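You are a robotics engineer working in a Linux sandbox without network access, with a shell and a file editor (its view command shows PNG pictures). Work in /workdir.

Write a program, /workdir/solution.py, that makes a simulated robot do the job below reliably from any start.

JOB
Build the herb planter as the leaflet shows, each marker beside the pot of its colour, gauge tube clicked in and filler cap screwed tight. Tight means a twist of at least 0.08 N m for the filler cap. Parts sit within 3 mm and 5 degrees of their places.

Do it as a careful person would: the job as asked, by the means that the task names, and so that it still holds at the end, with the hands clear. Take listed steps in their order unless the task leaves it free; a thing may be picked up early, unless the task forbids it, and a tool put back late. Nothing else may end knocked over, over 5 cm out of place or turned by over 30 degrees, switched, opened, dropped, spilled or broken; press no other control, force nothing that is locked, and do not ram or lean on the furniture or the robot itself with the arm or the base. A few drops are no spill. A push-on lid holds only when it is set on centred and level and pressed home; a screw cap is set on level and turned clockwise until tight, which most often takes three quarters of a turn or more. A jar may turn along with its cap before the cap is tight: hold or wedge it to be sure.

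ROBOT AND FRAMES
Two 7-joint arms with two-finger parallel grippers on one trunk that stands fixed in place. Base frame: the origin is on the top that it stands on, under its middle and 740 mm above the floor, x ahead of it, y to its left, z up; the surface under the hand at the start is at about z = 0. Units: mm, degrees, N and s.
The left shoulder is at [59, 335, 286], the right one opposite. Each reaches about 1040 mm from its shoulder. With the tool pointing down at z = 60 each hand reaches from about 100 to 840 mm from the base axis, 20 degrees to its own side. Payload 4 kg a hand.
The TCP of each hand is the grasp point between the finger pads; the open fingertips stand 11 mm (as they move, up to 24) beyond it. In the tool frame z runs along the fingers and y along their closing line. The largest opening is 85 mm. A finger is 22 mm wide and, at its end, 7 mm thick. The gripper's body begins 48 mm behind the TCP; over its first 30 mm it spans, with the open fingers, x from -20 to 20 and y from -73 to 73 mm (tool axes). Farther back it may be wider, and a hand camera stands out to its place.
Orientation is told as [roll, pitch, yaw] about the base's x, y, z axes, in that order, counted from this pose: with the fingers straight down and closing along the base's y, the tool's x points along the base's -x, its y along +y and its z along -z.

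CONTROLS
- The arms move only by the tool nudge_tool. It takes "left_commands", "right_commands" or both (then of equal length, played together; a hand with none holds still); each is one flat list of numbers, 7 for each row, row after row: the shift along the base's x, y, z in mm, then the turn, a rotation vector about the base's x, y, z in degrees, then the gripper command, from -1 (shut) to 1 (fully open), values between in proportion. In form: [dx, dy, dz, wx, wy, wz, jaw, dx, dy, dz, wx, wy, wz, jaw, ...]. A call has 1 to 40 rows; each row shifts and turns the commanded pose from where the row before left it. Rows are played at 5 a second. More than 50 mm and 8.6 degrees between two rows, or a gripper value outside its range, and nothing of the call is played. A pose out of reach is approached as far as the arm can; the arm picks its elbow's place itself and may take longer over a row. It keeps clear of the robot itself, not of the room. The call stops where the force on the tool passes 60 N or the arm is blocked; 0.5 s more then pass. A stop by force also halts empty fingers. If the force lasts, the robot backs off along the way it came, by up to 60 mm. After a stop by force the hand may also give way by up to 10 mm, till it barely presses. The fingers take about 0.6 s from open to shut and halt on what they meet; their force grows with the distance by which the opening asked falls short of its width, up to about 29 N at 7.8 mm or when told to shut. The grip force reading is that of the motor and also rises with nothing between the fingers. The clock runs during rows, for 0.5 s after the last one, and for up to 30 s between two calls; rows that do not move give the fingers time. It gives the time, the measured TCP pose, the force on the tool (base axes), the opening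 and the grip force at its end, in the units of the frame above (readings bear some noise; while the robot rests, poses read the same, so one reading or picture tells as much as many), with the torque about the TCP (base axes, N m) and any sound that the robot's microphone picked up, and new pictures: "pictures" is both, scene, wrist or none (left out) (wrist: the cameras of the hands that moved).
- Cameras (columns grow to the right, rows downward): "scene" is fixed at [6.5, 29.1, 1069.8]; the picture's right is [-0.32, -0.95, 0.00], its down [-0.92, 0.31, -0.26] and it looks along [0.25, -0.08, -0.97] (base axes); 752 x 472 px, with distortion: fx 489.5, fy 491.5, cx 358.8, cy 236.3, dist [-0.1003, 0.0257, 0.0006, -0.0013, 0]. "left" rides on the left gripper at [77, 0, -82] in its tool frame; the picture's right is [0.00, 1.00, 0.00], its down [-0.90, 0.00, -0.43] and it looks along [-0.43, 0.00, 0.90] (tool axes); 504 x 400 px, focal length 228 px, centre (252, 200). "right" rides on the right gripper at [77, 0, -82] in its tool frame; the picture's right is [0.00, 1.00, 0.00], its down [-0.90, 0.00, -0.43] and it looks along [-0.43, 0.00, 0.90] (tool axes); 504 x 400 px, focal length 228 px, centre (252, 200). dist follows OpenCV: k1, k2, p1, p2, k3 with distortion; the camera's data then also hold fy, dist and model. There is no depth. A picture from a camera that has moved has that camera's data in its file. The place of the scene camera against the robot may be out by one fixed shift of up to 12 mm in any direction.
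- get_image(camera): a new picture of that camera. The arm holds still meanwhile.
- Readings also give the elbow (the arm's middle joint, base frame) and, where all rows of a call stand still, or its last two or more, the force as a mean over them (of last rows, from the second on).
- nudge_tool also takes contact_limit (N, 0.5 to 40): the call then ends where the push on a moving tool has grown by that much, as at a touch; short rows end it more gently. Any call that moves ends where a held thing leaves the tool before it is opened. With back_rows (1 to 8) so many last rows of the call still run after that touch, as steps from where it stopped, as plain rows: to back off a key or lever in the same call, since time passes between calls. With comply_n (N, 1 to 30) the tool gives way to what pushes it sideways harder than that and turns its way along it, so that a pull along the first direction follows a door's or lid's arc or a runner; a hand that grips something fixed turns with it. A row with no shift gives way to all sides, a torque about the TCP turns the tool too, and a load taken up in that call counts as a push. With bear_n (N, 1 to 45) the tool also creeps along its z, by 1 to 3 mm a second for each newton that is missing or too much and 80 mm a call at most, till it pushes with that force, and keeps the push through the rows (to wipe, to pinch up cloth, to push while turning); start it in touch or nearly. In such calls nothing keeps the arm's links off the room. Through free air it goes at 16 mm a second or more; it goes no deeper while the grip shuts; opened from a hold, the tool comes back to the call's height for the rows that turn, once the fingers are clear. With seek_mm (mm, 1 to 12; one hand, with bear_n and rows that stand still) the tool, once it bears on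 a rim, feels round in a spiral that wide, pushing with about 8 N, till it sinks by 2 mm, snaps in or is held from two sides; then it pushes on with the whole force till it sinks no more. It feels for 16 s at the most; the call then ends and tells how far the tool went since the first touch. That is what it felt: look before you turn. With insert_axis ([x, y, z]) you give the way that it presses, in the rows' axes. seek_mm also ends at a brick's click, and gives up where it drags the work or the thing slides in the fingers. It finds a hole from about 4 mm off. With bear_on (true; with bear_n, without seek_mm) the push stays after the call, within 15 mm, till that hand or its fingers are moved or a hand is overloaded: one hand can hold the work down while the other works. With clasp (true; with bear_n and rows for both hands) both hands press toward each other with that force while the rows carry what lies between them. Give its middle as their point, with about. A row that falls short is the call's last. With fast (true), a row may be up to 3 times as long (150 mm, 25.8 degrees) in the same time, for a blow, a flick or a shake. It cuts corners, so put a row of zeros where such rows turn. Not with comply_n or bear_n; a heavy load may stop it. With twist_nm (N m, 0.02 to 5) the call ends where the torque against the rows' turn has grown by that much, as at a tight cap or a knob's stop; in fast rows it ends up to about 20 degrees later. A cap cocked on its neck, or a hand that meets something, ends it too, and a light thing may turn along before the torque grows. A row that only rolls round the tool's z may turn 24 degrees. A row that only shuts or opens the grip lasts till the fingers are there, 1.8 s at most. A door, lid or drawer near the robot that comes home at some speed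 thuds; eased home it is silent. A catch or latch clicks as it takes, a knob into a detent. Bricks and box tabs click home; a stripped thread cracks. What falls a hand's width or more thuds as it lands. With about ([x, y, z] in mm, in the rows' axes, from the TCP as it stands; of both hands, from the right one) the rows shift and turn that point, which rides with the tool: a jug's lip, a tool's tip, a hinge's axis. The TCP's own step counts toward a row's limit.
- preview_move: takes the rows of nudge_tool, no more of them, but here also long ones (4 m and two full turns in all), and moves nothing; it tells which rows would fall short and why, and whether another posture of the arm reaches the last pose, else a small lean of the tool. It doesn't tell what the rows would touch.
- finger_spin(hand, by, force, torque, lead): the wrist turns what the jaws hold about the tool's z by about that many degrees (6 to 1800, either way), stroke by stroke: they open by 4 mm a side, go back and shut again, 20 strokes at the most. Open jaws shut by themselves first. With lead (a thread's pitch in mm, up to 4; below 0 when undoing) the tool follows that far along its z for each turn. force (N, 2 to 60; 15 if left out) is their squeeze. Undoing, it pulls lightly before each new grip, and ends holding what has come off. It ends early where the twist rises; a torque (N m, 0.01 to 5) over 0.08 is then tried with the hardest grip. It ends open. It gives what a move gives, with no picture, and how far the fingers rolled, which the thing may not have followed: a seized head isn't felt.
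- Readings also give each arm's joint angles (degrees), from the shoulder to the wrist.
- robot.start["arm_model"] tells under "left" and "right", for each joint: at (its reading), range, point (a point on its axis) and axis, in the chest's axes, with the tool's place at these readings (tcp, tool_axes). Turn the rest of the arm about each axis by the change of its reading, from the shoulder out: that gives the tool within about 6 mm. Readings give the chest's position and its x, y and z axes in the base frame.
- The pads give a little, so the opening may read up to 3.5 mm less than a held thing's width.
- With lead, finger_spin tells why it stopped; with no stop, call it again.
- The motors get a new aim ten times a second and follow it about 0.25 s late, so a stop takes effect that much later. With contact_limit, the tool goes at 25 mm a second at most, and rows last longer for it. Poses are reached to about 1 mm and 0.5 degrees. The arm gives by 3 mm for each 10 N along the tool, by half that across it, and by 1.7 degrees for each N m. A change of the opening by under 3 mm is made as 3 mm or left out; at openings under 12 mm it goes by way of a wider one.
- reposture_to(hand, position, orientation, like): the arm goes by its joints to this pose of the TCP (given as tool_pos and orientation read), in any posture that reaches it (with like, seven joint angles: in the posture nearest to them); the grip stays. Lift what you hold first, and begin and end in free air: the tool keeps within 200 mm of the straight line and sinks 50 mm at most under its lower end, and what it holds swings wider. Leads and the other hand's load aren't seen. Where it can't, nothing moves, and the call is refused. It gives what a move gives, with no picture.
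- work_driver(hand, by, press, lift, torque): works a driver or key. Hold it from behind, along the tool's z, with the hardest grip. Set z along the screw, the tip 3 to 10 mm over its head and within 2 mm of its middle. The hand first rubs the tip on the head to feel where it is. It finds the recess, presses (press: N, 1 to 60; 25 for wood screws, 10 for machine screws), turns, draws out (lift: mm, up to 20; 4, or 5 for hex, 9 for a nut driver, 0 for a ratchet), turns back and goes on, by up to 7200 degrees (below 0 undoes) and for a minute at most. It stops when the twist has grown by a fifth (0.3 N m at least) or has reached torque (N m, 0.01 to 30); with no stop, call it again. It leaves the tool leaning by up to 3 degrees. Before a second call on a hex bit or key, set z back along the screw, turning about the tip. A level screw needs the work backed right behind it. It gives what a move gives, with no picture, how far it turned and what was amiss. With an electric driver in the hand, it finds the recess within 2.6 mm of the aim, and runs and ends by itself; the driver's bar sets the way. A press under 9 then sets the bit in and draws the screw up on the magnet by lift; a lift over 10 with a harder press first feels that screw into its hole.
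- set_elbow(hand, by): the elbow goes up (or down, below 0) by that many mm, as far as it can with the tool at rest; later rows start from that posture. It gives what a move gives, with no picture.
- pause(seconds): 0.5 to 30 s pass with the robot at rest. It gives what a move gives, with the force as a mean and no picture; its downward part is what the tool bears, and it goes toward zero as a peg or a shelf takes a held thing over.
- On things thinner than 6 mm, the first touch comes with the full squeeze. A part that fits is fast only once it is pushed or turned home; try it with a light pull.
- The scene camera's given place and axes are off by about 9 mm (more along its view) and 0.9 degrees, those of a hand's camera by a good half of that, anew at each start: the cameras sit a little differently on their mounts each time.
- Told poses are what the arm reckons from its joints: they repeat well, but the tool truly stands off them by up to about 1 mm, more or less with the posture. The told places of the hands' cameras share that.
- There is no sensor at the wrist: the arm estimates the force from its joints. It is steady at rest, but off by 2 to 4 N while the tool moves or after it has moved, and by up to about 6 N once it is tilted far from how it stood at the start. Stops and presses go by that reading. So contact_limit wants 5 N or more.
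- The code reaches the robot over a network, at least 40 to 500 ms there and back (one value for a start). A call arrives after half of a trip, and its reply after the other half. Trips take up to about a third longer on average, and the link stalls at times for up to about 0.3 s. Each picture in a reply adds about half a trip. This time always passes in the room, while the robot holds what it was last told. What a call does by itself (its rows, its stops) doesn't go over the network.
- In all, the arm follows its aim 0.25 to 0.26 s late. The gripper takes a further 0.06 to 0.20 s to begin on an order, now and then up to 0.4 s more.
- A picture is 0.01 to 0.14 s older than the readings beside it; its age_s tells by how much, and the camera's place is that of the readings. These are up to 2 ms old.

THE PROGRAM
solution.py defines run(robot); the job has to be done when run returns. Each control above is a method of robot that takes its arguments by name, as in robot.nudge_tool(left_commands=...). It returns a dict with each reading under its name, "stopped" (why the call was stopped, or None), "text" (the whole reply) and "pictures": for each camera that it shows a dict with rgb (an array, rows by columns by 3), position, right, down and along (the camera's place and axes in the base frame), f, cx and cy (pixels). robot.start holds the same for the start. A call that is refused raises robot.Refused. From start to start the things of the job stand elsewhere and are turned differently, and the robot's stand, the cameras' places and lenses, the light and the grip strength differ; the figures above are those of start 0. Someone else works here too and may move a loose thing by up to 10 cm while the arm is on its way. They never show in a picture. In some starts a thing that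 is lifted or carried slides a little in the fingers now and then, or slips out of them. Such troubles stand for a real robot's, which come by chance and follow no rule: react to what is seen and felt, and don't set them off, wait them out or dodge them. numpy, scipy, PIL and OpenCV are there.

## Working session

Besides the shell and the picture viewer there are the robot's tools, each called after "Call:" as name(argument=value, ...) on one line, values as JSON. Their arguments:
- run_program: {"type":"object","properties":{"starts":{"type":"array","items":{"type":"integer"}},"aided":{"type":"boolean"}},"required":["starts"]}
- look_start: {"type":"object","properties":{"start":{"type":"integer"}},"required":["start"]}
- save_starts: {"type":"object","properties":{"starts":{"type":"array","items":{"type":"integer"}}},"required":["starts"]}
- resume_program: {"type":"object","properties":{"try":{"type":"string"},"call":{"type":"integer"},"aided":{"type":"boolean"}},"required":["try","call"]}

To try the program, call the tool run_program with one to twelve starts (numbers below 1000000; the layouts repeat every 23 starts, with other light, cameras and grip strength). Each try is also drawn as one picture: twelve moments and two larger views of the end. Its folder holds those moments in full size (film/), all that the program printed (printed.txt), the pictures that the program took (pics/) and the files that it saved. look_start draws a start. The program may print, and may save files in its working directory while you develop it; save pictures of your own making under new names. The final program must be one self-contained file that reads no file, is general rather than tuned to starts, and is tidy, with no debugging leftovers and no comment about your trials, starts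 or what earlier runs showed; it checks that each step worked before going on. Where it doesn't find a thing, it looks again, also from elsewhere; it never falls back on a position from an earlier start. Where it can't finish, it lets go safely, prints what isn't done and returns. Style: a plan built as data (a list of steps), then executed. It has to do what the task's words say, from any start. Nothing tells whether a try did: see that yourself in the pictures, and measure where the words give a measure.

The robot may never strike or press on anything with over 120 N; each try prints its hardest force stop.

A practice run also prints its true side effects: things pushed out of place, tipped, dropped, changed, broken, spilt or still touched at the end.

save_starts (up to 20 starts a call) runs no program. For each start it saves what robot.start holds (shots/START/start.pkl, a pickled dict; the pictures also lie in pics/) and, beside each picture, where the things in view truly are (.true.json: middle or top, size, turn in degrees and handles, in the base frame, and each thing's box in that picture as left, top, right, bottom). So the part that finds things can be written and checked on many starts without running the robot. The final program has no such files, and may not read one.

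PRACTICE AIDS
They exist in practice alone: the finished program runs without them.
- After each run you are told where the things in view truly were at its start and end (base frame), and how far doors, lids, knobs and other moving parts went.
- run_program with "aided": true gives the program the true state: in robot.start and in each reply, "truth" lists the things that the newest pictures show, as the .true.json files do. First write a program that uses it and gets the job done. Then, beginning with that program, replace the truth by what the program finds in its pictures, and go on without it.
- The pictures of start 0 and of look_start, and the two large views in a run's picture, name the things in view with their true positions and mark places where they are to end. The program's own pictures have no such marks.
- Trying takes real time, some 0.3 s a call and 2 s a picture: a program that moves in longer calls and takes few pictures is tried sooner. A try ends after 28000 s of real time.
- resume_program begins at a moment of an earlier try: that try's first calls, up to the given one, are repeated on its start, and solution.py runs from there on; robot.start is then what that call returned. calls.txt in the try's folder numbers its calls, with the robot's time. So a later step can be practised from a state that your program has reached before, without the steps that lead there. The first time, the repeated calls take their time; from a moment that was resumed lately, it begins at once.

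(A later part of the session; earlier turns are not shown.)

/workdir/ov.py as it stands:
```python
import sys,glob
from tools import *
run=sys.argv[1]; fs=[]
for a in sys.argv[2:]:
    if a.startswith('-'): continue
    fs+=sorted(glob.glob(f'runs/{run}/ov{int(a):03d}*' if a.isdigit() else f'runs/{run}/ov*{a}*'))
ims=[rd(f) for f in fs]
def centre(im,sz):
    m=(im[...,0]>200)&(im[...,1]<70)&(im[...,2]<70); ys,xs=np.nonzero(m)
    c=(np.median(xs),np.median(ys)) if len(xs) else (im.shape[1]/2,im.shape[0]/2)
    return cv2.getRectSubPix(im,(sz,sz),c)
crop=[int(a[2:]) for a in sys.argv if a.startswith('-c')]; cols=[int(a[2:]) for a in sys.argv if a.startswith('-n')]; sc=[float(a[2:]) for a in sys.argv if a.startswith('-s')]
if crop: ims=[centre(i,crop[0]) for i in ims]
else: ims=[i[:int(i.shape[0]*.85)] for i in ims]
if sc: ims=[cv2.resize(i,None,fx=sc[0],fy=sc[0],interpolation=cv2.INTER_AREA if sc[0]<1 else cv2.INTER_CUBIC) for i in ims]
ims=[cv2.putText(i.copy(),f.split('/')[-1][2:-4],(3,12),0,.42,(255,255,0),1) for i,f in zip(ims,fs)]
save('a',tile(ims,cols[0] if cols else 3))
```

Call:
run_program(starts=[12,13,14,15,16,18,19])

```text
start 12: the program ran to its end; ended at 1088 s after 398 calls; force stops 0; side effects: none; picture: runs/019_start12/film.png
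truly, at the start (base frame, mm): planter tank middle [274.0, -219.0, 30.0], turned 93.0 degrees; planter deck middle [213.0, -591.0, 16.0], turned -65.0 degrees; wick middle [400.0, -77.0, 23.0], turned -86.0 degrees; green herb pot middle [392.0, 8.0, 36.0], turned -85.0 degrees; clear dome middle [194.0, -11.0, 29.0], turned 14.0 degrees; green marker middle [557.0, 63.0, 28.0], turned -1.0 degrees; wick middle [305.0, -401.0, 23.0], turned -169.0 degrees; purple herb pot middle [277.0, 115.0, 36.0], turned -96.0 degrees; clear dome middle [119.0, 59.0, 29.0], turned -11.0 degrees; purple marker middle [554.0, 222.0, 28.0], turned 17.0 degrees; wick middle [285.0, -371.0, 23.0], turned -13.0 degrees; yellow herb pot middle [277.0, 26.0, 36.0], turned -91.0 degrees; clear dome middle [343.0, 321.0, 29.0], turned -177.0 degrees; yellow marker middle [473.0, -33.0, 28.0], turned 89.0 degrees; wick middle [443.0, -253.0, 23.0], turned 63.0 degrees; orange herb pot middle [370.0, 109.0, 36.0], turned -69.0 degrees
truly, at the end (base frame, mm): planter tank middle [273.0, -217.0, 30.0], turned 92.0 degrees; planter deck middle [274.0, -216.0, 69.0], turned 92.0 degrees; green herb pot middle [236.0, -287.0, 73.0], turned -143.0 degrees; clear dome middle [314.0, -203.0, 105.0], turned -14.0 degrees; green marker middle [202.0, -252.0, 78.0], turned -88.0 degrees; purple herb pot middle [233.0, -206.0, 73.0], turned -64.0 degrees; clear dome middle [236.0, -286.0, 105.0], turned 36.0 degrees; purple marker middle [199.0, -172.0, 78.0], turned -88.0 degrees; yellow herb pot middle [316.0, -284.0, 73.0], turned -149.0 degrees; clear dome middle [316.0, -283.0, 105.0], turned 35.0 degrees; yellow marker middle [348.0, -247.0, 78.0], turned 92.0 degrees; orange herb pot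 middle [313.0, -204.0, 73.0], turned -52.0 degrees; clear dome middle [234.0, -207.0, 105.0], turned 100.0 degrees; orange marker middle [345.0, -167.0, 78.0], turned -88.0 degrees; gauge tube middle [226.0, -140.0, 91.0], turned 0.0 degrees; filler cap middle [311.0, -137.0, 73.0], turned -167.0 degrees

start 13: the program ran to its end; ended at 1167 s after 452 calls; force stops 0; side effects: none; picture: runs/019_start13/film.png
truly, at the start (base frame, mm): planter tank middle [305.0, -173.0, 30.0], turned -88.0 degrees; planter deck middle [298.0, -552.0, 16.0], turned 108.0 degrees; wick middle [520.0, -521.0, 23.0], turned 20.0 degrees; green herb pot middle [368.0, 3.0, 36.0], turned -95.0 degrees; clear dome middle [187.0, 220.0, 29.0], turned 86.0 degrees; green marker middle [431.0, 132.0, 28.0], turned 4.0 degrees; wick middle [471.0, -172.0, 23.0], turned -25.0 degrees; purple herb pot middle [104.0, 60.0, 36.0], turned 165.0 degrees; clear dome middle [361.0, 135.0, 29.0], turned 156.0 degrees; purple marker middle [312.0, 289.0, 28.0], turned -114.0 degrees; wick middle [191.0, -292.0, 23.0], turned 83.0 degrees; yellow herb pot middle [232.0, -5.0, 36.0], turned -93.0 degrees; clear dome middle [567.0, 168.0, 29.0], turned -170.0 degrees; yellow marker middle [439.0, -29.0, 28.0], turned 42.0 degrees; wick middle [575.0, -491.0, 23.0], turned 168.0 degrees; orange herb pot middle [262.0, 96.0, 36.0], turned -156.0 degrees
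truly, at the end (base frame, mm): planter tank middle [320.0, -222.0, 30.0], turned -89.0 degrees; planter deck middle [320.0, -221.0, 69.0], turned -89.0 degrees; green herb pot middle [358.0, -149.0, 73.0], turned -139.0 degrees; clear dome middle [360.0, -228.0, 105.0], turned 57.0 degrees; green marker middle [392.0, -185.0, 78.0], turned 91.0 degrees; purple herb pot middle [360.0, -229.0, 73.0], turned 137.0 degrees; clear dome middle [278.0, -150.0, 105.0], turned 143.0 degrees; purple marker middle [394.0, -265.0, 78.0], turned -89.0 degrees; yellow herb pot middle [278.0, -151.0, 73.0], turned -122.0 degrees; clear dome middle [280.0, -231.0, 105.0], turned 99.0 degrees; yellow marker middle [246.0, -188.0, 78.0], turned -88.0 degrees; orange herb pot middle [279.0, -231.0, 73.0], turned -155.0 degrees; clear dome middle [358.0, -149.0, 105.0], turned -166.0 degrees; orange marker middle [247.0, -269.0, 78.0], turned -89.0 degrees; level float middle [367.0, -298.0, 45.0], turned -88.0 degrees; gauge tube middle [367.0, -298.0, 91.0], turned -96.0 degrees

start 14: the program ran to its end; ended at 1679 s after 586 calls; force stops 0; side effects: none; picture: runs/019_start14/film.png
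truly, at the start (base frame, mm): planter tank middle [288.0, -214.0, 30.0], turned -87.0 degrees; planter deck middle [191.0, -513.0, 16.0], turned 90.0 degrees; wick middle [485.0, -193.0, 23.0], turned -105.0 degrees; green herb pot middle [393.0, -35.0, 36.0], turned -93.0 degrees; clear dome middle [124.0, -90.0, 29.0], turned 180.0 degrees; green marker middle [543.0, 73.0, 28.0], turned 146.0 degrees; wick middle [583.0, -454.0, 23.0], turned -79.0 degrees; purple herb pot middle [149.0, 115.0, 36.0], turned 174.0 degrees; clear dome middle [265.0, 194.0, 29.0], turned 175.0 degrees; purple marker middle [348.0, 81.0, 28.0], turned 1.0 degrees; wick middle [499.0, -235.0, 23.0], turned -93.0 degrees; yellow herb pot middle [307.0, -42.0, 36.0], turned 6.0 degrees; clear dome middle [64.0, 204.0, 29.0], turned -149.0 degrees; yellow marker middle [422.0, 59.0, 28.0], turned -84.0 degrees; wick middle [422.0, -212.0, 23.0], turned 142.0 degrees; orange herb pot middle [275.0, 70.0, 36.0], turned -2.0 degrees
truly, at the end (base frame, mm): planter tank middle [288.0, -216.0, 30.0], turned -87.0 degrees; planter deck middle [288.0, -216.0, 69.0], turned -87.0 degrees; green herb pot middle [325.0, -145.0, 73.0], turned -121.0 degrees; clear dome middle [248.0, -229.0, 105.0], turned 152.0 degrees; green marker middle [359.0, -179.0, 78.0], turned 93.0 degrees; purple herb pot middle [327.0, -224.0, 73.0], turned 147.0 degrees; clear dome middle [245.0, -148.0, 105.0], turned 135.0 degrees; purple marker middle [363.0, -259.0, 78.0], turned 93.0 degrees; yellow herb pot middle [244.0, -149.0, 73.0], turned -63.0 degrees; clear dome middle [327.0, -224.0, 105.0], turned -146.0 degrees; yellow marker middle [213.0, -186.0, 78.0], turned -87.0 degrees; orange herb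 pot middle [249.0, -229.0, 73.0], turned 0.0 degrees; clear dome middle [326.0, -145.0, 105.0], turned -82.0 degrees; orange marker middle [217.0, -266.0, 78.0], turned -87.0 degrees; level float middle [336.0, -291.0, 45.0], turned -59.0 degrees; gauge tube middle [446.0, -317.0, 13.0], turned -127.0 degrees

start 15: the program ran to its end; ended at 1399 s after 511 calls; force stops 0; side effects: pressed on wall right with the arm or base; picture: runs/019_start15/film.png
truly, at the start (base frame, mm): planter tank middle [241.0, -173.0, 30.0], turned 10.0 degrees; planter deck middle [271.0, -534.0, 16.0], turned -23.0 degrees; wick middle [366.0, -328.0, 23.0], turned -66.0 degrees; green herb pot middle [396.0, 16.0, 36.0], turned -179.0 degrees; clear dome middle [616.0, 202.0, 29.0], turned 178.0 degrees; green marker middle [408.0, 83.0, 28.0], turned 122.0 degrees; wick middle [401.0, -238.0, 23.0], turned 58.0 degrees; purple herb pot middle [314.0, -5.0, 36.0], turned 107.0 degrees; clear dome middle [322.0, 247.0, 29.0], turned 168.0 degrees; purple marker middle [534.0, 239.0, 28.0], turned -118.0 degrees; wick middle [537.0, -569.0, 23.0], turned 37.0 degrees; yellow herb pot middle [134.0, -11.0, 36.0], turned 164.0 degrees; clear dome middle [418.0, -151.0, 29.0], turned -165.0 degrees; yellow marker middle [537.0, 15.0, 28.0], turned 34.0 degrees; wick middle [559.0, -500.0, 23.0], turned 161.0 degrees; orange herb pot middle [278.0, 93.0, 36.0], turned -39.0 degrees
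truly, at the end (base frame, mm): planter tank middle [242.0, -174.0, 30.0], turned 10.0 degrees; planter deck middle [243.0, -174.0, 69.0], turned 10.0 degrees; wick middle [167.0, -147.0, 27.0], turned -27.0 degrees; green herb pot middle [396.0, 16.0, 36.0], turned -179.0 degrees; clear dome middle [124.0, 139.0, 29.0], turned 179.0 degrees; green marker middle [197.0, -107.0, 78.0], turned 10.0 degrees; wick middle [246.0, -133.0, 27.0], turned 83.0 degrees; purple herb pot middle [314.0, -5.0, 36.0], turned 107.0 degrees; clear dome middle [336.0, -402.0, 29.0], turned -72.0 degrees; purple marker middle [276.0, -94.0, 78.0], turned -170.0 degrees; wick middle [181.0, -226.0, 27.0], turned -164.0 degrees; yellow herb pot middle [134.0, -11.0, 36.0], turned 164.0 degrees; clear dome middle [305.0, 229.0, 29.0], turned -105.0 degrees; yellow marker middle [222.0, -251.0, 78.0], turned -170.0 degrees; wick middle [260.0, -212.0, 27.0], turned -115.0 degrees; orange herb pot middle [278.0, 93.0, 36.0], turned -39.0 degrees

start 16: the program ran to its end; ended at 1092 s after 433 calls; force stops 0; side effects: none; picture: runs/019_start16/film.png
truly, at the start (base frame, mm): planter tank middle [305.0, -188.0, 30.0], turned -90.0 degrees; planter deck middle [207.0, -523.0, 16.0], turned 30.0 degrees; wick middle [139.0, -244.0, 23.0], turned -57.0 degrees; green herb pot middle [395.0, -1.0, 36.0], turned -87.0 degrees; clear dome middle [135.0, 104.0, 29.0], turned -65.0 degrees; green marker middle [386.0, 128.0, 28.0], turned -116.0 degrees; wick middle [528.0, -533.0, 23.0], turned -39.0 degrees; purple herb pot middle [151.0, -46.0, 36.0], turned -59.0 degrees; clear dome middle [340.0, 221.0, 29.0], turned 56.0 degrees; purple marker middle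 [461.0, 237.0, 28.0], turned 7.0 degrees; wick middle [513.0, -381.0, 23.0], turned 93.0 degrees; yellow herb pot middle [273.0, 4.0, 36.0], turned -176.0 degrees; clear dome middle [149.0, 250.0, 29.0], turned -11.0 degrees; yellow marker middle [474.0, -49.0, 28.0], turned 179.0 degrees; wick middle [393.0, -477.0, 23.0], turned 29.0 degrees; orange herb pot middle [290.0, 115.0, 36.0], turned -81.0 degrees
truly, at the end (base frame, mm): planter tank middle [306.0, -187.0, 30.0], turned -90.0 degrees; planter deck middle [306.0, -187.0, 69.0], turned -90.0 degrees; green herb pot middle [347.0, -116.0, 73.0], turned -88.0 degrees; clear dome middle [267.0, -196.0, 105.0], turned -65.0 degrees; green marker middle [380.0, -153.0, 78.0], turned -90.0 degrees; purple herb pot middle [346.0, -197.0, 73.0], turned -78.0 degrees; clear dome middle [267.0, -117.0, 105.0], turned 100.0 degrees; purple marker middle [379.0, -232.0, 78.0], turned -90.0 degrees; yellow herb pot middle [267.0, -117.0, 73.0], turned -163.0 degrees; clear dome middle [347.0, -197.0, 105.0], turned -11.0 degrees; yellow marker middle [233.0, -152.0, 78.0], turned 90.0 degrees; orange herb pot middle [267.0, -195.0, 73.0], turned -21.0 degrees; clear dome middle [348.0, -116.0, 105.0], turned 17.0 degrees; orange marker middle [507.0, 137.0, 9.0], turned -16.0 degrees; gauge tube middle [351.0, -265.0, 91.0], turned 22.0 degrees; filler cap middle [266.0, -264.0, 73.0], turned 19.0 degrees

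start 18: the program ran to its end; ended at 1635 s after 595 calls; force stops 0; side effects: none; picture: runs/019_start18/film.png
truly, at the start (base frame, mm): planter tank middle [289.0, -180.0, 30.0], turned -92.0 degrees; planter deck middle [245.0, -481.0, 16.0], turned -85.0 degrees; wick middle [525.0, -485.0, 23.0], turned -150.0 degrees; green herb pot middle [283.0, -12.0, 36.0], turned 176.0 degrees; clear dome middle [105.0, 165.0, 29.0], turned -118.0 degrees; green marker middle [454.0, 103.0, 32.0], turned -11.0 degrees; wick middle [406.0, -112.0, 23.0], turned -103.0 degrees; purple herb pot middle [148.0, 72.0, 36.0], turned -103.0 degrees; clear dome middle [185.0, 209.0, 29.0], turned 70.0 degrees; purple marker middle [552.0, 85.0, 28.0], turned 131.0 degrees; wick middle [490.0, -313.0, 23.0], turned -90.0 degrees; yellow herb pot middle [111.0, -12.0, 36.0], turned -9.0 degrees; clear dome middle [595.0, 175.0, 29.0], turned 96.0 degrees; yellow marker middle [470.0, -41.0, 28.0], turned -89.0 degrees; wick middle [406.0, -549.0, 23.0], turned 6.0 degrees; orange herb pot middle [291.0, 114.0, 36.0], turned -179.0 degrees
truly, at the end (base frame, mm): planter tank middle [289.0, -181.0, 30.0], turned -92.0 degrees; planter deck middle [290.0, -182.0, 69.0], turned -92.0 degrees; green herb pot middle [332.0, -114.0, 73.0], turned 178.0 degrees; clear dome middle [252.0, -111.0, 105.0], turned -138.0 degrees; green marker middle [364.0, -151.0, 78.0], turned -92.0 degrees; purple herb pot middle [329.0, -194.0, 73.0], turned 180.0 degrees; clear dome middle [329.0, -193.0, 105.0], turned -6.0 degrees; purple marker middle [362.0, -231.0, 78.0], turned 88.0 degrees; yellow herb pot middle [252.0, -111.0, 73.0], turned -12.0 degrees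; clear dome middle [250.0, -190.0, 105.0], turned 94.0 degrees; yellow marker middle [479.0, -62.0, 11.0], turned -174.0 degrees; orange herb pot middle [250.0, -190.0, 73.0], turned -162.0 degrees; clear dome middle [332.0, -114.0, 105.0], turned 11.0 degrees; orange marker middle [216.0, -225.0, 78.0], turned -92.0 degrees; level float middle [331.0, -261.0, 45.0], turned -12.0 degrees; gauge tube middle [435.0, -282.0, 13.0], turned 43.0 degrees

start 19: the program ran to its end; ended at 1679 s after 689 calls; force stops 0; side effects: none; picture: runs/019_start19/film.png
truly, at the start (base frame, mm): planter tank middle [305.0, -188.0, 30.0], turned -90.0 degrees; planter deck middle [249.0, -485.0, 16.0], turned -20.0 degrees; wick middle [372.0, -333.0, 23.0], turned -61.0 degrees; green herb pot middle [361.0, -25.0, 36.0], turned -97.0 degrees; clear dome middle [79.0, 146.0, 29.0], turned 128.0 degrees; green marker middle [480.0, 77.0, 33.0], turned -86.0 degrees; wick middle [543.0, -605.0, 23.0], turned -105.0 degrees; purple herb pot middle [170.0, 71.0, 36.0], turned 116.0 degrees; clear dome middle [309.0, 188.0, 29.0], turned 135.0 degrees; purple marker middle [642.0, 93.0, 28.0], turned -81.0 degrees; wick middle [172.0, -232.0, 23.0], turned -124.0 degrees; yellow herb pot middle [276.0, -26.0, 36.0], turned -91.0 degrees; clear dome middle [212.0, 308.0, 29.0], turned 150.0 degrees; yellow marker middle [485.0, 23.0, 33.0], turned -86.0 degrees; wick middle [523.0, -427.0, 23.0], turned -156.0 degrees; orange herb pot middle [387.0, 63.0, 36.0], turned 120.0 degrees
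truly, at the end (base frame, mm): planter tank middle [307.0, -189.0, 30.0], turned -90.0 degrees; planter deck middle [307.0, -189.0, 69.0], turned -90.0 degrees; green herb pot middle [347.0, -120.0, 73.0], turned -101.0 degrees; clear dome middle [267.0, -119.0, 105.0], turned 70.0 degrees; green marker middle [381.0, -156.0, 78.0], turned 90.0 degrees; wick middle [267.0, -199.0, 27.0], turned -75.0 degrees; purple herb pot middle [347.0, -199.0, 73.0], turned -79.0 degrees; clear dome middle [347.0, -119.0, 105.0], turned 78.0 degrees; purple marker middle [381.0, -235.0, 78.0], turned 90.0 degrees; yellow herb pot middle [267.0, -120.0, 73.0], turned -152.0 degrees; clear dome middle [347.0, -200.0, 105.0], turned 164.0 degrees; yellow marker middle [235.0, -156.0, 78.0], turned -90.0 degrees; orange herb pot middle [328.0, -6.0, 30.0], turned 92.0 degrees; clear dome middle [117.0, -158.0, 29.0], turned -35.0 degrees; orange marker middle [235.0, -236.0, 78.0], turned -90.0 degrees; level float middle [351.0, -267.0, 45.0], turned -36.0 degrees
```

```bash
cd /workdir; python3 summ.py 019 | cut -c1-130; grep -h "^STEP 19\|^END" runs/019*/log.txt
```

```text
== 019_start12 END 398 1087.5
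  0 wick     L12 .63/.55/.69/.70 L 1.1  chk .20/.52     
  1 wick     L0  .63/.66/.68/.63 L -.2  chk .27/.57     
  2 wick     R12 .67/.64/.76/.70 L -.7  chk .12/.64     
  3 wick     R12 .69/.68/.74/.66 L -1.5  chk .12/.64     
  4 float    R12 .78/.76/.70/.65 L .7  chk .32/.70     
    inspect .62 .67 .59 .57 .76 T0 
  5 deck     R20 .83/.80 L -.1  chk .75     
  6 filler c R0  .69/.60/.78/.73 L 3.3  chk .13/.60     
  7 gauge tu L50 .59/.55/.74/.72 L 3.0  chk .09/.67     
  8 green po L0  .85/.83/.73/.69 L 1.4  chk .17/.84     
  9 purple p L24 .85/.73/.64/.64 L 1.5  chk .12/.79     
  10 yellow  L12 .86/.79/.79/.70 L .9  chk .18/.79     
  11 orange  L12 .83/.80/.78/.73 L 1.3  chk .08/.82     
  12 dome    L12 .44/.51/.76/.76 L -1.2  chk .31/.53     
  13 dome    R12 .48/.51/.70/.69 L -1.6  chk .19/.41     
  14 dome    R12 .52/.62/.70/.69 L -1.9  chk .24/.62     
  15 dome    R0  .60/.50/.65/.65 L -1.3  chk .42/.53     
  16 green m L18 .81/.78/.67/.61 L 1.3  chk .19/.72     
  17 purple  L0  .75/.71/.68/.66 L 1.5  chk .21/.71     
  18 yellow  L0  .75/.65/.62/.60 L .9  chk .17/.65     
  19 orange  L10 .76/.84/.67/.62 L 2.1  chk .14/.71     
    inspect .88 .57 .76 .90 .81 .87 .51 .55 .65 .68 .74 .76 .75 .76 T0 
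== 019_start13 END 452 1166.5
  0 wick     L0  .75/.63/.07/.76/.72 L 2.2  chk .19/.60 T1    
  1 wick     R12 .51/.52/.68/.65 L 2.1  chk .11/.61     
  2 wick     R12 .53/.62/.63/.62 L 1.0  chk .16/.59     
  3 wick     L0  .60/.60/.77/.79 L 1.1  chk .32/.57     
  4 float    R0  .74/.74/.64/.64 L .7  chk .28/.66     
    inspect .64 .65 .67 .60 .79 T0 
  5 deck     R10 .83/.73 L -.1  chk .74     
  6 filler c L0  .72/.66/.74/.70 L 4.3  chk .19/.70     
  7 gauge tu L10R0R50 .42/.57/.60/.56/.58/.78 L 1.9  chk .14/.61 T1    
  8 green po R0  .84/.83/.76/.71 L .0  chk .13/.82     
  9 purple p R34 .83/.78/.66/.67 L -.7  chk .10/.76     
  10 yellow  R12 .83/.81/.71/.63 L .8  chk .11/.83     
  11 orange  R12 .83/.80/.73/.65 L -.7  chk .07/.82     
  12 dome    R0  .46/.46/.83/.80 L 5.7/5.9/-1.3 x3 chk .42/.48     
  13 dome    R0  .55/.48/.74/.71 L -1.5  chk .40/.50     
  14 dome    R0  .58/.47/.72/.68 L -1.8  chk .42/.45     
  15 dome    L0  .64/.49/.71/.71 L 5.7/5.1/5.3 x8 chk .39/.62     
  16 green m L0  .78/.80/.63/.63 L 2.3  chk .31/.77     
  17 purple  R0  .70/.73/.62/.58 L 15.1/.1 x2 chk .09/.60     
  18 yellow  L0  .76/.81/.68/.60 L 1.3  chk .22/.71     
  19 orange  L0  .80/.80/.72/.67 L 1.1  chk .17/.72     
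    inspect .86 .65 .83 .87 .83 .89 .70 .60 .49 .54 .72 .75 .85 .83 T0 
== 019_start14 END 586 1678.9
  0 wick     R0  .49/.60/.66/.67 L .9  chk .13/.54     
  1 wick     L0  .60/.60/.75/.69 L 2.9  chk .34/.62     
  2 wick     L12 .63/.59/.73/.73 L 1.5/1.4 x2 chk .17/.54     
  3 wick     R25 .43/.61/.64/.52 L -.4  chk .10/.56     
  4 float    R12 .75/.73/.61/.60 L -.2  chk .49/.58     
    inspect .57 .58 .61 .71 .80 T0 
  5 deck     R20 .74/.72 L .2  chk .68     
  6 filler c L0  .73/.64/.71/.69 L 4.9  chk .18/.67     
  7 gauge tu R10R20R20R20 .48/.45/.42/.45 L   chk  T4    GIVEN
  8 green po R0  .72/.76/.70/.74 L -.2  chk .23/.74     
  9 purple p R12 .77/.75/.71/.65 L -.7  chk .09/.71     
  10 yellow  L0  .81/.84/.78/.69 L 1.1  chk .17/.84     
  11 orange  L12 .84/.80/.81/.77 L 1.8  chk .18/.84     
  12 dome    L12 .54/.51/.76/.72 L .3  chk .33/.64     
  13 dome    R12R12 .39/.41/.40/.74/.71 L -1.2  chk .29/.39 T1    
  14 dome    R0  .41/.38/.66/.59 L 6.1/6.1/5.8 x13 chk .43/.46     
  15 dome    L0  .59/.57/.74/.82 L .1  chk .38/.62     
  16 green m R0  .70/.72/.59/.57 L -.5  chk .27/.63     
  17 purple  R10 .71/.73/.64/.59 L -.1  chk .17/.63     
  18 yellow  L0  .74/.76/.69/.59 L 2.0  chk .18/.75     
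  19 orange  L0  .82/.78/.67/.59 L 1.7  chk .15/.75     
    inspect .87 .83 .89 .85 .90 .64 .62 .58 .53 .73 .72 .86 .81 T0 
== 019_start15 END 511 1399.3
  0 wick     L12 .63/.51/.76/.78 L 2.7  chk .21/.60     
  1 wick     L0  .61/.65/.71/.71 L .7  chk .12/.59     
  2 wick     R25 .56/.67/.80/.65 L .8  chk .23/.50     
  3 wick     R12 .65/.72/.74/.67 L -2.1  chk .13/.64     
  4 float    R0  .76/.72/.75/.70 L 1.5  chk .26/.73     
    inspect .62 .61 .69 .56 .75 T0 
  5 deck     R10 .86/.74 L .1  chk .78     
  6 filler c L0  .67/.62/.77/.75 L 9.4/4.3 x2 chk .22/.68     
  7 gauge tu R50R50R50R50 .62/.59 L   chk  T4    GIVEN
  8 green po L0L0L0L0  L   chk  T4    GIVEN
  9 purple p L0L0L0L0  L   chk  T4    GIVEN
  10 yellow  L12L12L12L12  L   chk  T4    GIVEN
  11 orange  L12L12L12L12  L   chk  T4    GIVEN
  12 dome    R12R12R12R12  L   chk  T4    GIVEN
  13 dome    R0R0R0 .55/.48/.80/.80/.86/.79 L -6.1/-5.7/-5.9 x3 chk .28/.33/.36 T4    GIVEN
  14 dome    L0L12 .54/.48/.76/.75/.77/.74 L -6.6/-6.1/-6.0 x4 chk .18/.24/.16/.17 T4    GIVEN
  15 dome    L0L12 .61/.53/.85/.82/.85/.80 L -6.3/-6.2/-6.7 x4 chk .34/.39/.18/.15 T4    GIVEN
  16 green m L0  .73/.70/.81/.78 L .9  chk .17/.71     
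  17 purple  L0  .75/.72/.81/.75 L 1.0  chk .15/.70     
  18 yellow  L0  .78/.68/.75/.70 L .6  chk .24/.72     
  19 orange  L0  .82/.71/.76/.73 L .6  chk .27/.73     
    inspect .85 .73 .69 .78 .75 T0 
== 019_start16 END 433 1091.6
  0 wick     R0  .60/.67/.57/.69 L -.2  chk .26/.58     
  1 wick     R12 .59/.53/.76/.71 L -.2  chk .18/.61     
  2 wick     R12 .45/.54/.76/.67 L .1  chk .14/.60     
  3 wick     L12 .68/.69/.74/.73 L 2.9  chk .14/.61     
  4 float    R0  .78/.74/.75/.74 L 1.6  chk .23/.66     
    inspect .67 .65 .69 .60 .80 T0 
  5 deck     R30 .82/.78 L .4  chk .76     
  6 filler c L0  .70/.72/.75/.74 L 4.3  chk .22/.74     
  7 gauge tu R10R50 .60/.66/.61/.59/.74/.60 L 6.0/1.2 x2 chk .14/.64  SLID   
  8 green po R0  .85/.85/.77/.80 L .2  chk .22/.84     
  9 purple p L24 .85/.78/.67/.63 L .7  chk .19/.80     
  10 yellow  L0  .85/.85/.77/.74 L 1.4  chk .16/.85  SLID   
  11 orange  L12 .82/.83/.77/.74 L .9  chk .09/.85     
  12 dome    L0  .56/.58/.79/.80 L 6.5/6.5/.9 x3 chk .43/.53     
  13 dome    R12 .54/.50/.79/.78 L 4.2/4.1/-1.8 x3 chk .29/.53     
  14 dome    R0  .66/.50/.75/.71 L -1.0  chk .40/.53     
  15 dome    R0  .64/.56/.71/.66 L -1.4  chk .45/.47     
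  16 green m R0  .78/.73/.65/.62 L .9  chk .38/.76     
  17 purple  L0  .81/.75/.71/.69 L 2.7  chk .27/.78     
  18 yellow  L0  .76/.74/.71/.60 L 2.1  chk .23/.71     
  19 orange  L0L0L2L13 .75/.72/.58/.43/.51/.29 L   chk  T4  DROP  GIVEN
== 019_start18 END 595 1634.4
  0 wick     R0  .54/.43/.63/.67 L -.5  chk .14/.57     
  1 wick     R12 .59/.60/.65/.68 L -.8  chk .11/.61     
  2 wick     R12 .69/.65/.62/.62 L -.8  chk .16/.60     
  3 wick     L0  .64/.55/.73/.62 L 2.5  chk .20/.55     
  4 float    R0  .75/.71/.65/.67 L .9  chk .21/.60     
    inspect .59 .61 .62 .66 .80 T0 
  5 deck     R10 .85/.73 L -.0  chk .79  SLID   
  6 filler c L0  .72/.66/.75/.72 L 4.6  chk .18/.66     
  7 gauge tu R10R10R10R10 .46/.51/.48/.50 L   chk  T4    GIVEN
  8 green po R0  .83/.83/.77/.74 L -.3  chk .13/.80     
  9 purple p R0  .78/.81/.80/.77 L -.3  chk .23/.81     
  10 yellow  R24 .82/.78/.70/.68 L -.1  chk .15/.82     
  11 orange  R12 .80/.81/.79/.73 L -.5  chk .11/.81     
  12 dome    R0R0 .35/.54/.54/.82/.80 L -.8  chk .38/.62 T1    
  13 dome    R0  .61/.51/.76/.73 L 5.6/5.8/5.3 x9 chk .34/.58     
  14 dome    R0  .54/.48/.80/.80 L -1.3  chk .39/.61     
  15 dome    L0  .59/.48/.75/.70 L 6.5/6.6/.5 x3 chk .38/.47     
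  16 green m L0  .76/.75/.62/.59 L -2.1  chk .18/.68     
  17 purple  R0  .72/.67/.62/.57 L .9  chk .11/.61     
  18 yellow  L0L10L0L10 .77/.74/.49/.40/.22/.39 L   chk  T4  DROPDROP  GIVEN
  19 orange  L10 .71/.75/.70/.63 L 1.5  chk .19/.69     
    inspect .89 .85 .86 .88 .88 .71 .66 .52 .58 .71 .74 .75 T0 
== 019_start19 END 689 1679.3
  0 wick     L0  .55/.66/.77/.71 L 9.3/.6 x2 chk .32/.60     
  1 wick     R12 .69/.72/.74/.69 L -1.6  chk .11/.64     
  2 wick     R12 .59/.58/.70/.66 L -.4  chk .18/.61     
  3 wick     R12 .59/.60/.70/.66 L -.8  chk .13/.59     
  4 float    R0  .77/.76/.74/.74 L .7  chk .23/.67     
    inspect .58 .56 .66 .65 .82 T0 
  5 deck     R10 .86/.75 L .4  chk .80  SLID   
  6 filler c L0  .63/.62/.74/.72 L 4.9  chk .19/.69     
  7 gauge tu L30R60R60 .67/.71/.50/.64/.65/.74 L 1.8  chk .12/.64 T1    
  8 green po R0  .84/.82/.82/.79 L .1  chk .25/.83     
  9 purple p L34 .80/.77/.72/.62 L 3.6  chk .13/.71     
  10 yellow  L0  .80/.83/.75/.68 L 1.5  chk .17/.81     
  11 orange  L12 .84/.81 L   chk  T4  DROP  GIVEN
  12 dome    R0  .56/.50/.81/.76 L 5.6/5.8/5.3 x13 chk .39/.51     
  13 dome    R0  .60/.54/.79/.77 L -3.4  chk .39/.56     
  14 dome    R0  .59/.53/.76/.67 L -2.0  chk .40/.55     
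  15 dome    L0L0 .65/.54/.77/.72/.70/.66 L -6.4/-6.1/-6.4 x4 chk .36/.30/.30/.30 T4    GIVEN
  16 green m L0  .83/.69/.73/.69 L 2.0  chk .23/.73     
  17 purple  L0  .73/.70/.77/.78 L 2.3  chk .25/.72     
  18 yellow  L10 .78/.71/.67/.65 L 2.2  chk .26/.73     
  19 orange  L10 .82/.76/.75/.65 L 1.7  chk .19/.76     
    inspect .87 .72 .87 .90 .83 .74 .65 .59 .77 .75 .80 .82 T0 
STEP 19 orange marker call 375 t 1006 cpu 102 real 1669
END 398 1087.5
STEP 19 orange marker call 428 t 1086 cpu 122 real 1811
END 452 1166.5
STEP 19 orange marker call 562 t 1595 cpu 220 real 2452
END 586 1678.9
STEP 19 orange marker call 488 t 1334 cpu 119 real 2367
END 511 1399.3
STEP 19 orange marker call 396 t 999 cpu 110 real 1770
END 433 1091.6
STEP 19 orange marker call 570 t 1560 cpu 229 real 2550
END 595 1634.4
STEP 19 orange marker call 665 t 1614 cpu 159 real 2712
END 689 1679.3
```

```bash
cd /workdir && for r in runs/019*; do echo == $r; grep "^STEP\|TROUBLE\|GIVEN\|DROPPED\|UNCONF\|STUCK\|heard\|left the tool\|SLID" $r/log.txt | cut -c1-150 | awk '/^STEP/{s=$0; next} {if(s){print s; s=""} print}' | head -50; done
```

```text
== runs/019_start12
STEP 7 gauge tube call 184 t 535 cpu 83 real 931
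      [201 nudge_tool t=583] heard: snap
== runs/019_start13
STEP 0 wick call 43 t 144 cpu 71 real 352
  TROUBLE the tank was not found
STEP 7 gauge tube call 199 t 563 cpu 84 real 972
  TROUBLE the gauge tube was not found
      [235 nudge_tool t=673] heard: snap
== runs/019_start14
STEP 7 gauge tube call 204 t 574 cpu 85 real 1003
  TROUBLE the gauge tube was not found
  TROUBLE the gauge tube was not found
  TROUBLE the gauge tube was not found
  TROUBLE the gauge tube was not found
GIVEN UP the gauge tube was not found
STEP 13 dome call 434 t 1270 cpu 208 real 1933
  TROUBLE the dome was not found
== runs/019_start15
STEP 7 gauge tube call 207 t 578 cpu 81 real 1066
  TROUBLE the fingers met something beside the gauge tube
  TROUBLE the right arm was stopped: stopped in row 2 (right hand): the arm was blocked (upper arm on something outside); the commanded pose is now th
  TROUBLE the right arm was stopped: stopped in row 2 (right hand): the arm was blocked (upper arm on something outside); the commanded pose is now th
  TROUBLE the right arm was stopped: stopped in row 2 (right hand): the arm was blocked (upper arm on something outside); the commanded pose is now th
GIVEN UP the right arm was stopped: stopped in row 2 (right hand): the arm was blocked (upper arm on something outside); the commanded pose is now the
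STEP 8 green pot call 216 t 608 cpu 82 real 1101
  TROUBLE the right arm was stopped: stopped in row 2 (right hand): the arm was blocked (upper arm on something outside); the commanded pose is now th
  TROUBLE the right arm was stopped: stopped in row 2 (right hand): the arm was blocked (upper arm on something outside); the commanded pose is now th
  TROUBLE the right arm was stopped: stopped in row 2 (right hand): the arm was blocked (upper arm on something outside); the commanded pose is now th
  TROUBLE the right arm was stopped: stopped in row 2 (right hand): the arm was blocked (upper arm on something outside); the commanded pose is now th
GIVEN UP the right arm was stopped: stopped in row 2 (right hand): the arm was blocked (upper arm on something outside); the commanded pose is now the
STEP 9 purple pot call 220 t 615 cpu 84 real 1112
  TROUBLE the right arm was stopped: stopped in row 2 (right hand): the arm was blocked (upper arm on something outside); the commanded pose is now th
  TROUBLE the right arm was stopped: stopped in row 2 (right hand): the arm was blocked (upper arm on something outside); the commanded pose is now th
  TROUBLE the right arm was stopped: stopped in row 2 (right hand): the arm was blocked (upper arm on something outside); the commanded pose is now th
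  TROUBLE the right arm was stopped: stopped in row 2 (right hand): the arm was blocked (upper arm on something outside); the commanded pose is now th
GIVEN UP the right arm was stopped: stopped in row 2 (right hand): the arm was blocked (upper arm on something outside); the commanded pose is now the
STEP 10 yellow pot call 224 t 623 cpu 87 real 1123
  TROUBLE the right arm was stopped: stopped in row 2 (right hand): the arm was blocked (upper arm on something outside); the commanded pose is now th
  TROUBLE the right arm was stopped: stopped in row 2 (right hand): the arm was blocked (upper arm on something outside); the commanded pose is now th
  TROUBLE the right arm was stopped: stopped in row 2 (right hand): the arm was blocked (upper arm on something outside); the commanded pose is now th
  TROUBLE the right arm was stopped: stopped in row 2 (right hand): the arm was blocked (upper arm on something outside); the commanded pose is now th
GIVEN UP the right arm was stopped: stopped in row 2 (right hand): the arm was blocked (upper arm on something outside); the commanded pose is now the
STEP 11 orange pot call 228 t 629 cpu 89 real 1131
  TROUBLE the right arm was stopped: stopped in row 2 (right hand): the arm was blocked (upper arm on something outside); the commanded pose is now th
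  TROUBLE the right arm was stopped: stopped in row 2 (right hand): the arm was blocked (upper arm on something outside); the commanded pose is now th
  TROUBLE the right arm was stopped: stopped in row 2 (right hand): the arm was blocked (upper arm on something outside); the commanded pose is now th
  TROUBLE the right arm was stopped: stopped in row 2 (right hand): the arm was blocked (upper arm on something outside); the commanded pose is now th
GIVEN UP the right arm was stopped: stopped in row 2 (right hand): the arm was blocked (upper arm on something outside); the commanded pose is now the
STEP 12 dome call 232 t 637 cpu 92 real 1142
  TROUBLE the right arm was stopped: stopped in row 2 (right hand): the arm was blocked (upper arm on something outside); the commanded pose is now th
  TROUBLE the right arm was stopped: stopped in row 2 (right hand): the arm was blocked (upper arm on something outside); the commanded pose is now th
  TROUBLE the right arm was stopped: stopped in row 2 (right hand): the arm was blocked (upper arm on something outside); the commanded pose is now th
  TROUBLE the right arm was stopped: stopped in row 2 (right hand): the arm was blocked (upper arm on something outside); the commanded pose is now th
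GIVEN UP the right arm was stopped: stopped in row 2 (right hand): the arm was blocked (upper arm on something outside); the commanded pose is now the
STEP 13 dome call 236 t 643 cpu 93 real 1150
  TROUBLE the right arm was stopped: stopped in row 2 (right hand): the arm was blocked (upper arm on something outside); the commanded pose is now th
  TROUBLE the deck was not found
  TROUBLE the deck was not found
  TROUBLE the deck was not found
GIVEN UP the deck was not found
STEP 14 dome call 295 t 799 cpu 100 real 1408
  TROUBLE the deck was not found
  TROUBLE the deck was not found
  TROUBLE the deck was not found
  TROUBLE the deck was not found
GIVEN UP the deck was not found
STEP 15 dome call 369 t 1027 cpu 107 real 1801
  TROUBLE the deck was not found
== runs/019_start16
STEP 7 gauge tube call 187 t 518 cpu 81 real 966
    SLID
      [219 nudge_tool t=618] heard: snap
STEP 10 yellow pot call 252 t 691 cpu 95 real 1235
    SLID
STEP 19 orange marker call 396 t 999 cpu 110 real 1770
      [405 nudge_tool t=1016] stopped in row 5 (left hand): the held thing left the tool; the commanded pose is now the measured one
  TROUBLE the left arm was stopped: stopped in row 5 (left hand): the held thing left the tool; the commanded pose is now the measured one
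  DROPPED at [510.5 148.3 168.7]
  TROUBLE the fingers shut to 0 mm on the orange marker
  TROUBLE the fingers shut to 0 mm on the orange marker
  TROUBLE the fingers shut to 0 mm on the orange marker
GIVEN UP the fingers shut to 0 mm on the orange marker
== runs/019_start18
STEP 5 deck call 133 t 365 cpu 79 real 665
    SLID
STEP 7 gauge tube call 203 t 547 cpu 82 real 1019
  TROUBLE the gauge tube was not found
  TROUBLE the gauge tube was not found
  TROUBLE the gauge tube was not found
  TROUBLE the gauge tube was not found
GIVEN UP the gauge tube was not found
STEP 12 dome call 413 t 1173 cpu 187 real 1886
  TROUBLE the dome was not found
STEP 18 yellow marker call 529 t 1413 cpu 197 real 2349
      [537 nudge_tool t=1432] stopped in row 4 (left hand): the held thing left the tool; the commanded pose is now the measured one
  TROUBLE the left arm was stopped: stopped in row 4 (left hand): the held thing left the tool; the commanded pose is now the measured one
  DROPPED at [470.3 -44.4  88.8]
      [553 nudge_tool t=1500] stopped in row 6 (left hand): the held thing left the tool; the commanded pose is now the measured one
  TROUBLE the left arm was stopped: stopped in row 6 (left hand): the held thing left the tool; the commanded pose is now the measured one
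  DROPPED at [436.1 -36.1 161. ]
  TROUBLE the yellow marker was not found
  TROUBLE the yellow marker was not found
GIVEN UP the yellow marker was not found
== runs/019_start19
STEP 5 deck call 136 t 344 cpu 83 real 631
    SLID
STEP 7 gauge tube call 193 t 492 cpu 86 real 911
  TROUBLE the gauge tube was not found
      [275 nudge_tool t=722] heard: snap
STEP 11 orange pot call 324 t 825 cpu 122 real 1409
      [333 reposture_to t=842] heard: thud | stopped (left hand): the held thing left the tool; the commanded pose is now the measured one
  TROUBLE the left arm was stopped: stopped (left hand): the held thing left the tool; the commanded pose is now the measured one
  DROPPED at [379.5  -1.8 168.6]
  TROUBLE the orange pot is nowhere to be seen
  TROUBLE the orange pot is nowhere to be seen
  TROUBLE the orange pot is nowhere to be seen
GIVEN UP the orange pot is nowhere to be seen
STEP 15 dome call 548 t 1330 cpu 146 real 2243
  TROUBLE the deck was not found
  TROUBLE the deck was not found
  TROUBLE the deck was not found
  TROUBLE the deck was not found
GIVEN UP the deck was not found
```

```bash
cd /workdir && sed -n '/^STEP 7/,/^STEP 8/p' runs/019_start15/log.txt | cut -c1-230 | head -20; sed -n '/^STEP 19/,$p' runs/019_start16/log.txt | cut -c1-190 | head -60; sed -n '/^STEP 18/,/^STEP 19/p' runs/019_start18/log.txt | cut -c1-190 | head -50; ls runs/019_start16/ov* | tail -14; ls runs/019_start18/ov*yellowmarker* runs/019_start14/ov*tube* runs/019_start18/ov*tube*
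```

```text
STEP 7 gauge tube call 207 t 578 cpu 81 real 1066
   direct cost 3.70
   right at [ 451.  -287.9   16. ] lean 50 opening 40.4 [ -41.2   54.4    0.   138.5  -99.5   50.9 -163.4]
    refit gauge tube 1 share 0.62 moved [ 0.1 -0.3 -0.2  0.   0.  -0. ] z 15.7
    refit gauge tube 2 share 0.59 moved [ 0.1  0.1  0.1  0.  -0.7  0.1] z 15.8
      [213 nudge_tool t=601] the right upper arm leant on something, up to 194 N | hardest press of base, trunk or arm so far: 193 N | stops so far: 1 | stopped in row 12 (right hand): the arm was blocked (upper arm on something o
  TROUBLE the fingers met something beside the gauge tube
   direct cost 5.75
   right at [ 451.2 -287.9   15.8] lean 50 opening 40.4 [ -41.1   54.5    0.   139.  -100.7   51.2 -162.5]
      [214 nudge_tool t=604] the right upper arm leant on something, up to 258 N | hardest press of base, trunk or arm so far: 256 N | stops so far: 2 | stopped in row 2 (right hand): the arm was blocked (upper arm on something ou
  TROUBLE the right arm was stopped: stopped in row 2 (right hand): the arm was blocked (upper arm on something outside); the commanded pose is now the measured one
   direct cost 7.74
   right at [ 451.2 -287.9   15.8] lean 50 opening 40.4 [ -41.1   54.5    0.   139.  -100.7   51.2 -162.5]
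      [215 nudge_tool t=606] the right upper arm leant on something, up to 218 N | hardest press of base, trunk or arm so far: 256 N | stops so far: 3 | stopped in row 2 (right hand): the arm was blocked (upper arm on something ou
  TROUBLE the right arm was stopped: stopped in row 2 (right hand): the arm was blocked (upper arm on something outside); the commanded pose is now the measured one
   direct cost 9.74
   right at [ 451.2 -287.9   15.8] lean 50 opening 40.4 [ -41.1   54.5    0.   139.  -100.7   51.2 -162.5]
      [216 nudge_tool t=608] the right upper arm leant on something, up to 240 N | hardest press of base, trunk or arm so far: 256 N | stops so far: 4 | stopped in row 2 (right hand): the arm was blocked (upper arm on something ou
  TROUBLE the right arm was stopped: stopped in row 2 (right hand): the arm was blocked (upper arm on something outside); the commanded pose is now the measured one
GIVEN UP the right arm was stopped: stopped in row 2 (right hand): the arm was blocked (upper arm on something outside); the commanded pose is now the measured one
STEP 19 orange marker call 396 t 999 cpu 110 real 1770
   direct cost 0.81
   left at [507.9 151.1   0.2] lean 0 opening 24.8 [-22.   40.5   0.   97.   -0.   42.5 -25.4]
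    refit orange marker 1 share 0.75 moved [ 0.2  0.2  0.3  0.1 -0.4 -0.7] z 0.5
    colours ['green 0.00', 'purple 0.00', 'yellow 0.00', 'orange 0.75']
    refit orange marker 2 share 0.72 moved [ 0.2  0.2  0.4  0.2 -0.5  0.2] z 0.9
    shut on 4.8 39.2 left 0.5 [-0.5 -0.7  0.9  0.2 -0.1 -0. ]
    in hand support 0.54 y 0.4 [-0.   0.  -0.5 -0.  -0.  -0. ]
    goal cost 1.29 rise 22 [-72.9  47.8   0.   69.7   0.   62.5 -17.3]
      [405 nudge_tool t=1016] stopped in row 5 (left hand): the held thing left the tool; the commanded pose is now the measured one
  TROUBLE the left arm was stopped: stopped in row 5 (left hand): the held thing left the tool; the commanded pose is now the measured one
  DROPPED at [510.5 148.3 168.7]
   gather orange marker 0.57 [509.5 151.3  -0.1] 82 0 | 0.27 [496.  119.5  -0.2] 94 0
   direct cost 0.95
   left at [509.5 151.3  -0.1] lean 0 opening 24.8 [-21.2  40.3   0.   97.6   0.   42.1 103.4]
    refit orange marker 1 share 0.58 moved [-1.4  0.3  0.3  0.1 -0.8  0.2] z 0.2
    colours ['green 0.00', 'purple 0.00', 'yellow 0.00', 'orange 0.58']
    refit orange marker 2 share 0.43 moved [ 0.3  0.2 -0.1  0.2 -0.9  0.6] z 0.1
    shut on 0.0 33.5 left 0.3 [ 1.2  0.2  0.9 -0.1  0.2  0.1]
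  TROUBLE the fingers shut to 0 mm on the orange marker
   direct cost 1.21
   left at [508.9 150.2   0.1] lean 2 opening 24.8 [-23.5  40.9   0.   96.3  -2.2  43.6 -71.9]
    refit orange marker 1 share 0.51 moved [-2.4 -0.1 -0.3 -0.1  1.4 -0.8] z -0.3
    colours ['green 0.00', 'purple 0.00', 'yellow 0.00', 'orange 0.51']
    refit orange marker 2 share 0.29 moved [-0.7 -0.   0.3 -0.   2.8 -0. ] z -0.0
    shut on 0.0 33.6 left 0.3 [-1.6 -0.   0.8  0.1  0.  -0.2]
  TROUBLE the fingers shut to 0 mm on the orange marker
   direct cost 1.60
   left at [508.6 147.1  -0. ] lean 13 opening 24.8 [-13.1  40.    0.  100.   19.3  40.7  80.5]
    refit orange marker 1 share 0.42 moved [-1.5 -0.4 -0.1 -0.7  1.5 -0.7] z -0.0
    colours ['green 0.00', 'purple 0.00', 'yellow 0.00', 'orange 0.42']
    refit orange marker 2 share 0.39 moved [-1.4 -0.1 -0.4  0.   1.4  0.3] z -0.3
    shut on 0.0 34.3 left -0.0 [ 0.9  0.5  0.9 -0.1  0.1  0. ]
  TROUBLE the fingers shut to 0 mm on the orange marker
GIVEN UP the fingers shut to 0 mm on the orange marker
END 433 1091.6
STEP 18 yellow marker call 529 t 1413 cpu 197 real 2349
   direct cost 1.92
   left at [470.3 -40.8   0.5] lean 0 opening 24.8 [-42.4  47.5   0.   81.1  -0.   51.4 -45.9]
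    refit yellow marker 1 share 0.77 moved [ 0.2 -0.4  0.2 -0.4  0.1 -0.2] z 0.6
    colours ['green 0.00', 'purple 0.00', 'yellow 0.77', 'orange 0.00']
    refit yellow marker 2 share 0.74 moved [ 0.2  0.1  0.2  0.1 -0.2 -0.1] z 0.8
    shut on 4.9 35.1 left 0.4 [-0.2 -0.5  0.3  0.1 -0.1  0.2]
    in hand support 0.48 y 0.7 [ 0. -0.  1.  0. -0. -0.]
      [537 nudge_tool t=1432] stopped in row 4 (left hand): the held thing left the tool; the commanded pose is now the measured one
  TROUBLE the left arm was stopped: stopped in row 4 (left hand): the held thing left the tool; the commanded pose is now the measured one
  DROPPED at [470.3 -44.4  88.8]
   gather yellow marker 0.53 [475.6 -24.9  -0.1] -73 76 | 0.43 [460.1 -32.6  -0.2] 17 0
   direct cost inf
   stopover cost 5.98 [574.  340.1   6.7] yaw 0 tilt 94
   left at [475.6 -24.9  -0.1] lean 10 opening 49.6 [-39.5  51.1   0.   83.1  10.7  51.8  49.8]
    refit yellow marker 1 share 0.49 moved [-0.3 -0.9 -1.2 -0.4 -0.7  0.1] z -1.2
    colours ['green 0.00', 'purple 0.00', 'yellow 0.49', 'orange 0.00']
    refit yellow marker 2 share 0.40 moved [ 0.2 -2.2  0.5 -1.8 -0.3  1.1] z -3.2
    shut on 30.1 37.7 left 0.0 [ 0.7  1.   0.4 -0.   0.1  0.1]
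    in hand support 0.22 y -0.1 [-0.1  1.2 -0.3  1.2  0.1 -0. ]
    goal cost 0.14 rise 7 [ -9.4  46.1   0.   95.  -14.2  37.6 110.5]
      [553 nudge_tool t=1500] stopped in row 6 (left hand): the held thing left the tool; the commanded pose is now the measured one
  TROUBLE the left arm was stopped: stopped in row 6 (left hand): the held thing left the tool; the commanded pose is now the measured one
  DROPPED at [436.1 -36.1 161. ]
   gather yellow marker 0.46 [465.7 -59.5  -0.3] -180 0 | 0.27 [506.8 -64.2   9.6] -93 84
   direct cost 1.92
   left at [465.7 -59.5  -0.3] lean 0 opening 24.8 [-43.6  48.6   0.   78.8   0.   52.6  43.7]
    refit yellow marker 1 share 0.22 moved [ 1.6 -1.4  0.1 -0.7 -0.   2.6] z -0.2
  TROUBLE the yellow marker was not found
   gather yellow marker 0.51 [496.6 -60.9  -0.3] 3 0 | 0.43 [469.8 -62.9  -0.4] 5 0
   direct cost 2.37
   left at [496.6 -60.9  -0.3] lean 10 opening 24.8 [ -46.    46.9    0.    83.2  -11.    43.8 -122.9]
    refit yellow marker 1 share 0.39 moved [1.1 0.8 0.4 0.6 1.3 0.2] z 0.2
  TROUBLE the yellow marker was not found
GIVEN UP the yellow marker was not found
STEP 19 orange marker call 570 t 1560 cpu 229 real 2550
runs/019_start16/ov134_refit_deck.jpg
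runs/019_start16/ov135_refit_deck.jpg
runs/019_start16/ov136_after_yellowmarker.jpg
runs/019_start16/ov137_refit_orangemarker.jpg
runs/019_start16/ov138_refit_orangemarker.jpg
runs/019_start16/ov139_shut_orangemarker.jpg
runs/019_start16/ov140_hunt_orangemarker.jpg
runs/019_start16/ov141_hunt_orangemarker.jpg
runs/019_start16/ov142_refit_orangemarker.jpg
runs/019_start16/ov143_refit_orangemarker.jpg
runs/019_start16/ov144_refit_orangemarker.jpg
runs/019_start16/ov145_refit_orangemarker.jpg
runs/019_start16/ov146_refit_orangemarker.jpg
runs/019_start16/ov147_refit_orangemarker.jpg
runs/019_start14/ov059_refit_gaugetube.jpg
runs/019_start14/ov060_refit_gaugetube.jpg
runs/019_start14/ov061_refit_gaugetube.jpg
runs/019_start14/ov062_refit_gaugetube.jpg
runs/019_start18/ov060_refit_gaugetube.jpg
runs/019_start18/ov061_refit_gaugetube.jpg
runs/019_start18/ov062_refit_gaugetube.jpg
runs/019_start18/ov063_refit_gaugetube.jpg
runs/019_start18/ov127_refit_yellowmarker.jpg
runs/019_start18/ov128_refit_yellowmarker.jpg
runs/019_start18/ov129_shut_yellowmarker.jpg
runs/019_start18/ov130_hunt_yellowmarker.jpg
runs/019_start18/ov131_hunt_yellowmarker.jpg
runs/019_start18/ov132_refit_yellowmarker.jpg
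runs/019_start18/ov133_refit_yellowmarker.jpg
runs/019_start18/ov134_shut_yellowmarker.jpg
runs/019_start18/ov135_hunt_yellowmarker.jpg
runs/019_start18/ov136_hunt_yellowmarker.jpg
runs/019_start18/ov137_refit_yellowmarker.jpg
runs/019_start18/ov138_hunt_yellowmarker.jpg
runs/019_start18/ov139_hunt_yellowmarker.jpg
runs/019_start18/ov140_refit_yellowmarker.jpg
```

```bash
cd /workdir && python3 ov.py 019_start16 140 141 142 143 -c220 -n4 -s1.4 && cp v/a.png v/b.png && python3 ov.py 019_start18 130 131 132 133 134 135 137 140 60 61 -c220 -n4 -s1.4 && python3 -c "
import cv2,numpy as np
a,b=cv2.imread('v/a.png'),cv2.imread('v/b.png'); cv2.imwrite('v/a.png',np.vstack([b,a]))"; grep -m1 "upper arm leant" runs/019_start15/log.txt; grep "^213\|^212\|^211" runs/019_start15/calls.txt | cut -c1-200; cat runs/019_start15/printed.txt | head
```

```text
      [213 nudge_tool t=601] the right upper arm leant on something, up to 194 N | hardest press of base, trunk or arm so far: 193 N | stops so far: 1 | stopped in row 12 (right hand): the arm was blocked (upper arm on something outside); the commanded pose i
211 595.9 s nudge_tool
212 597.3 s nudge_tool
213 601.4 s nudge_tool
```

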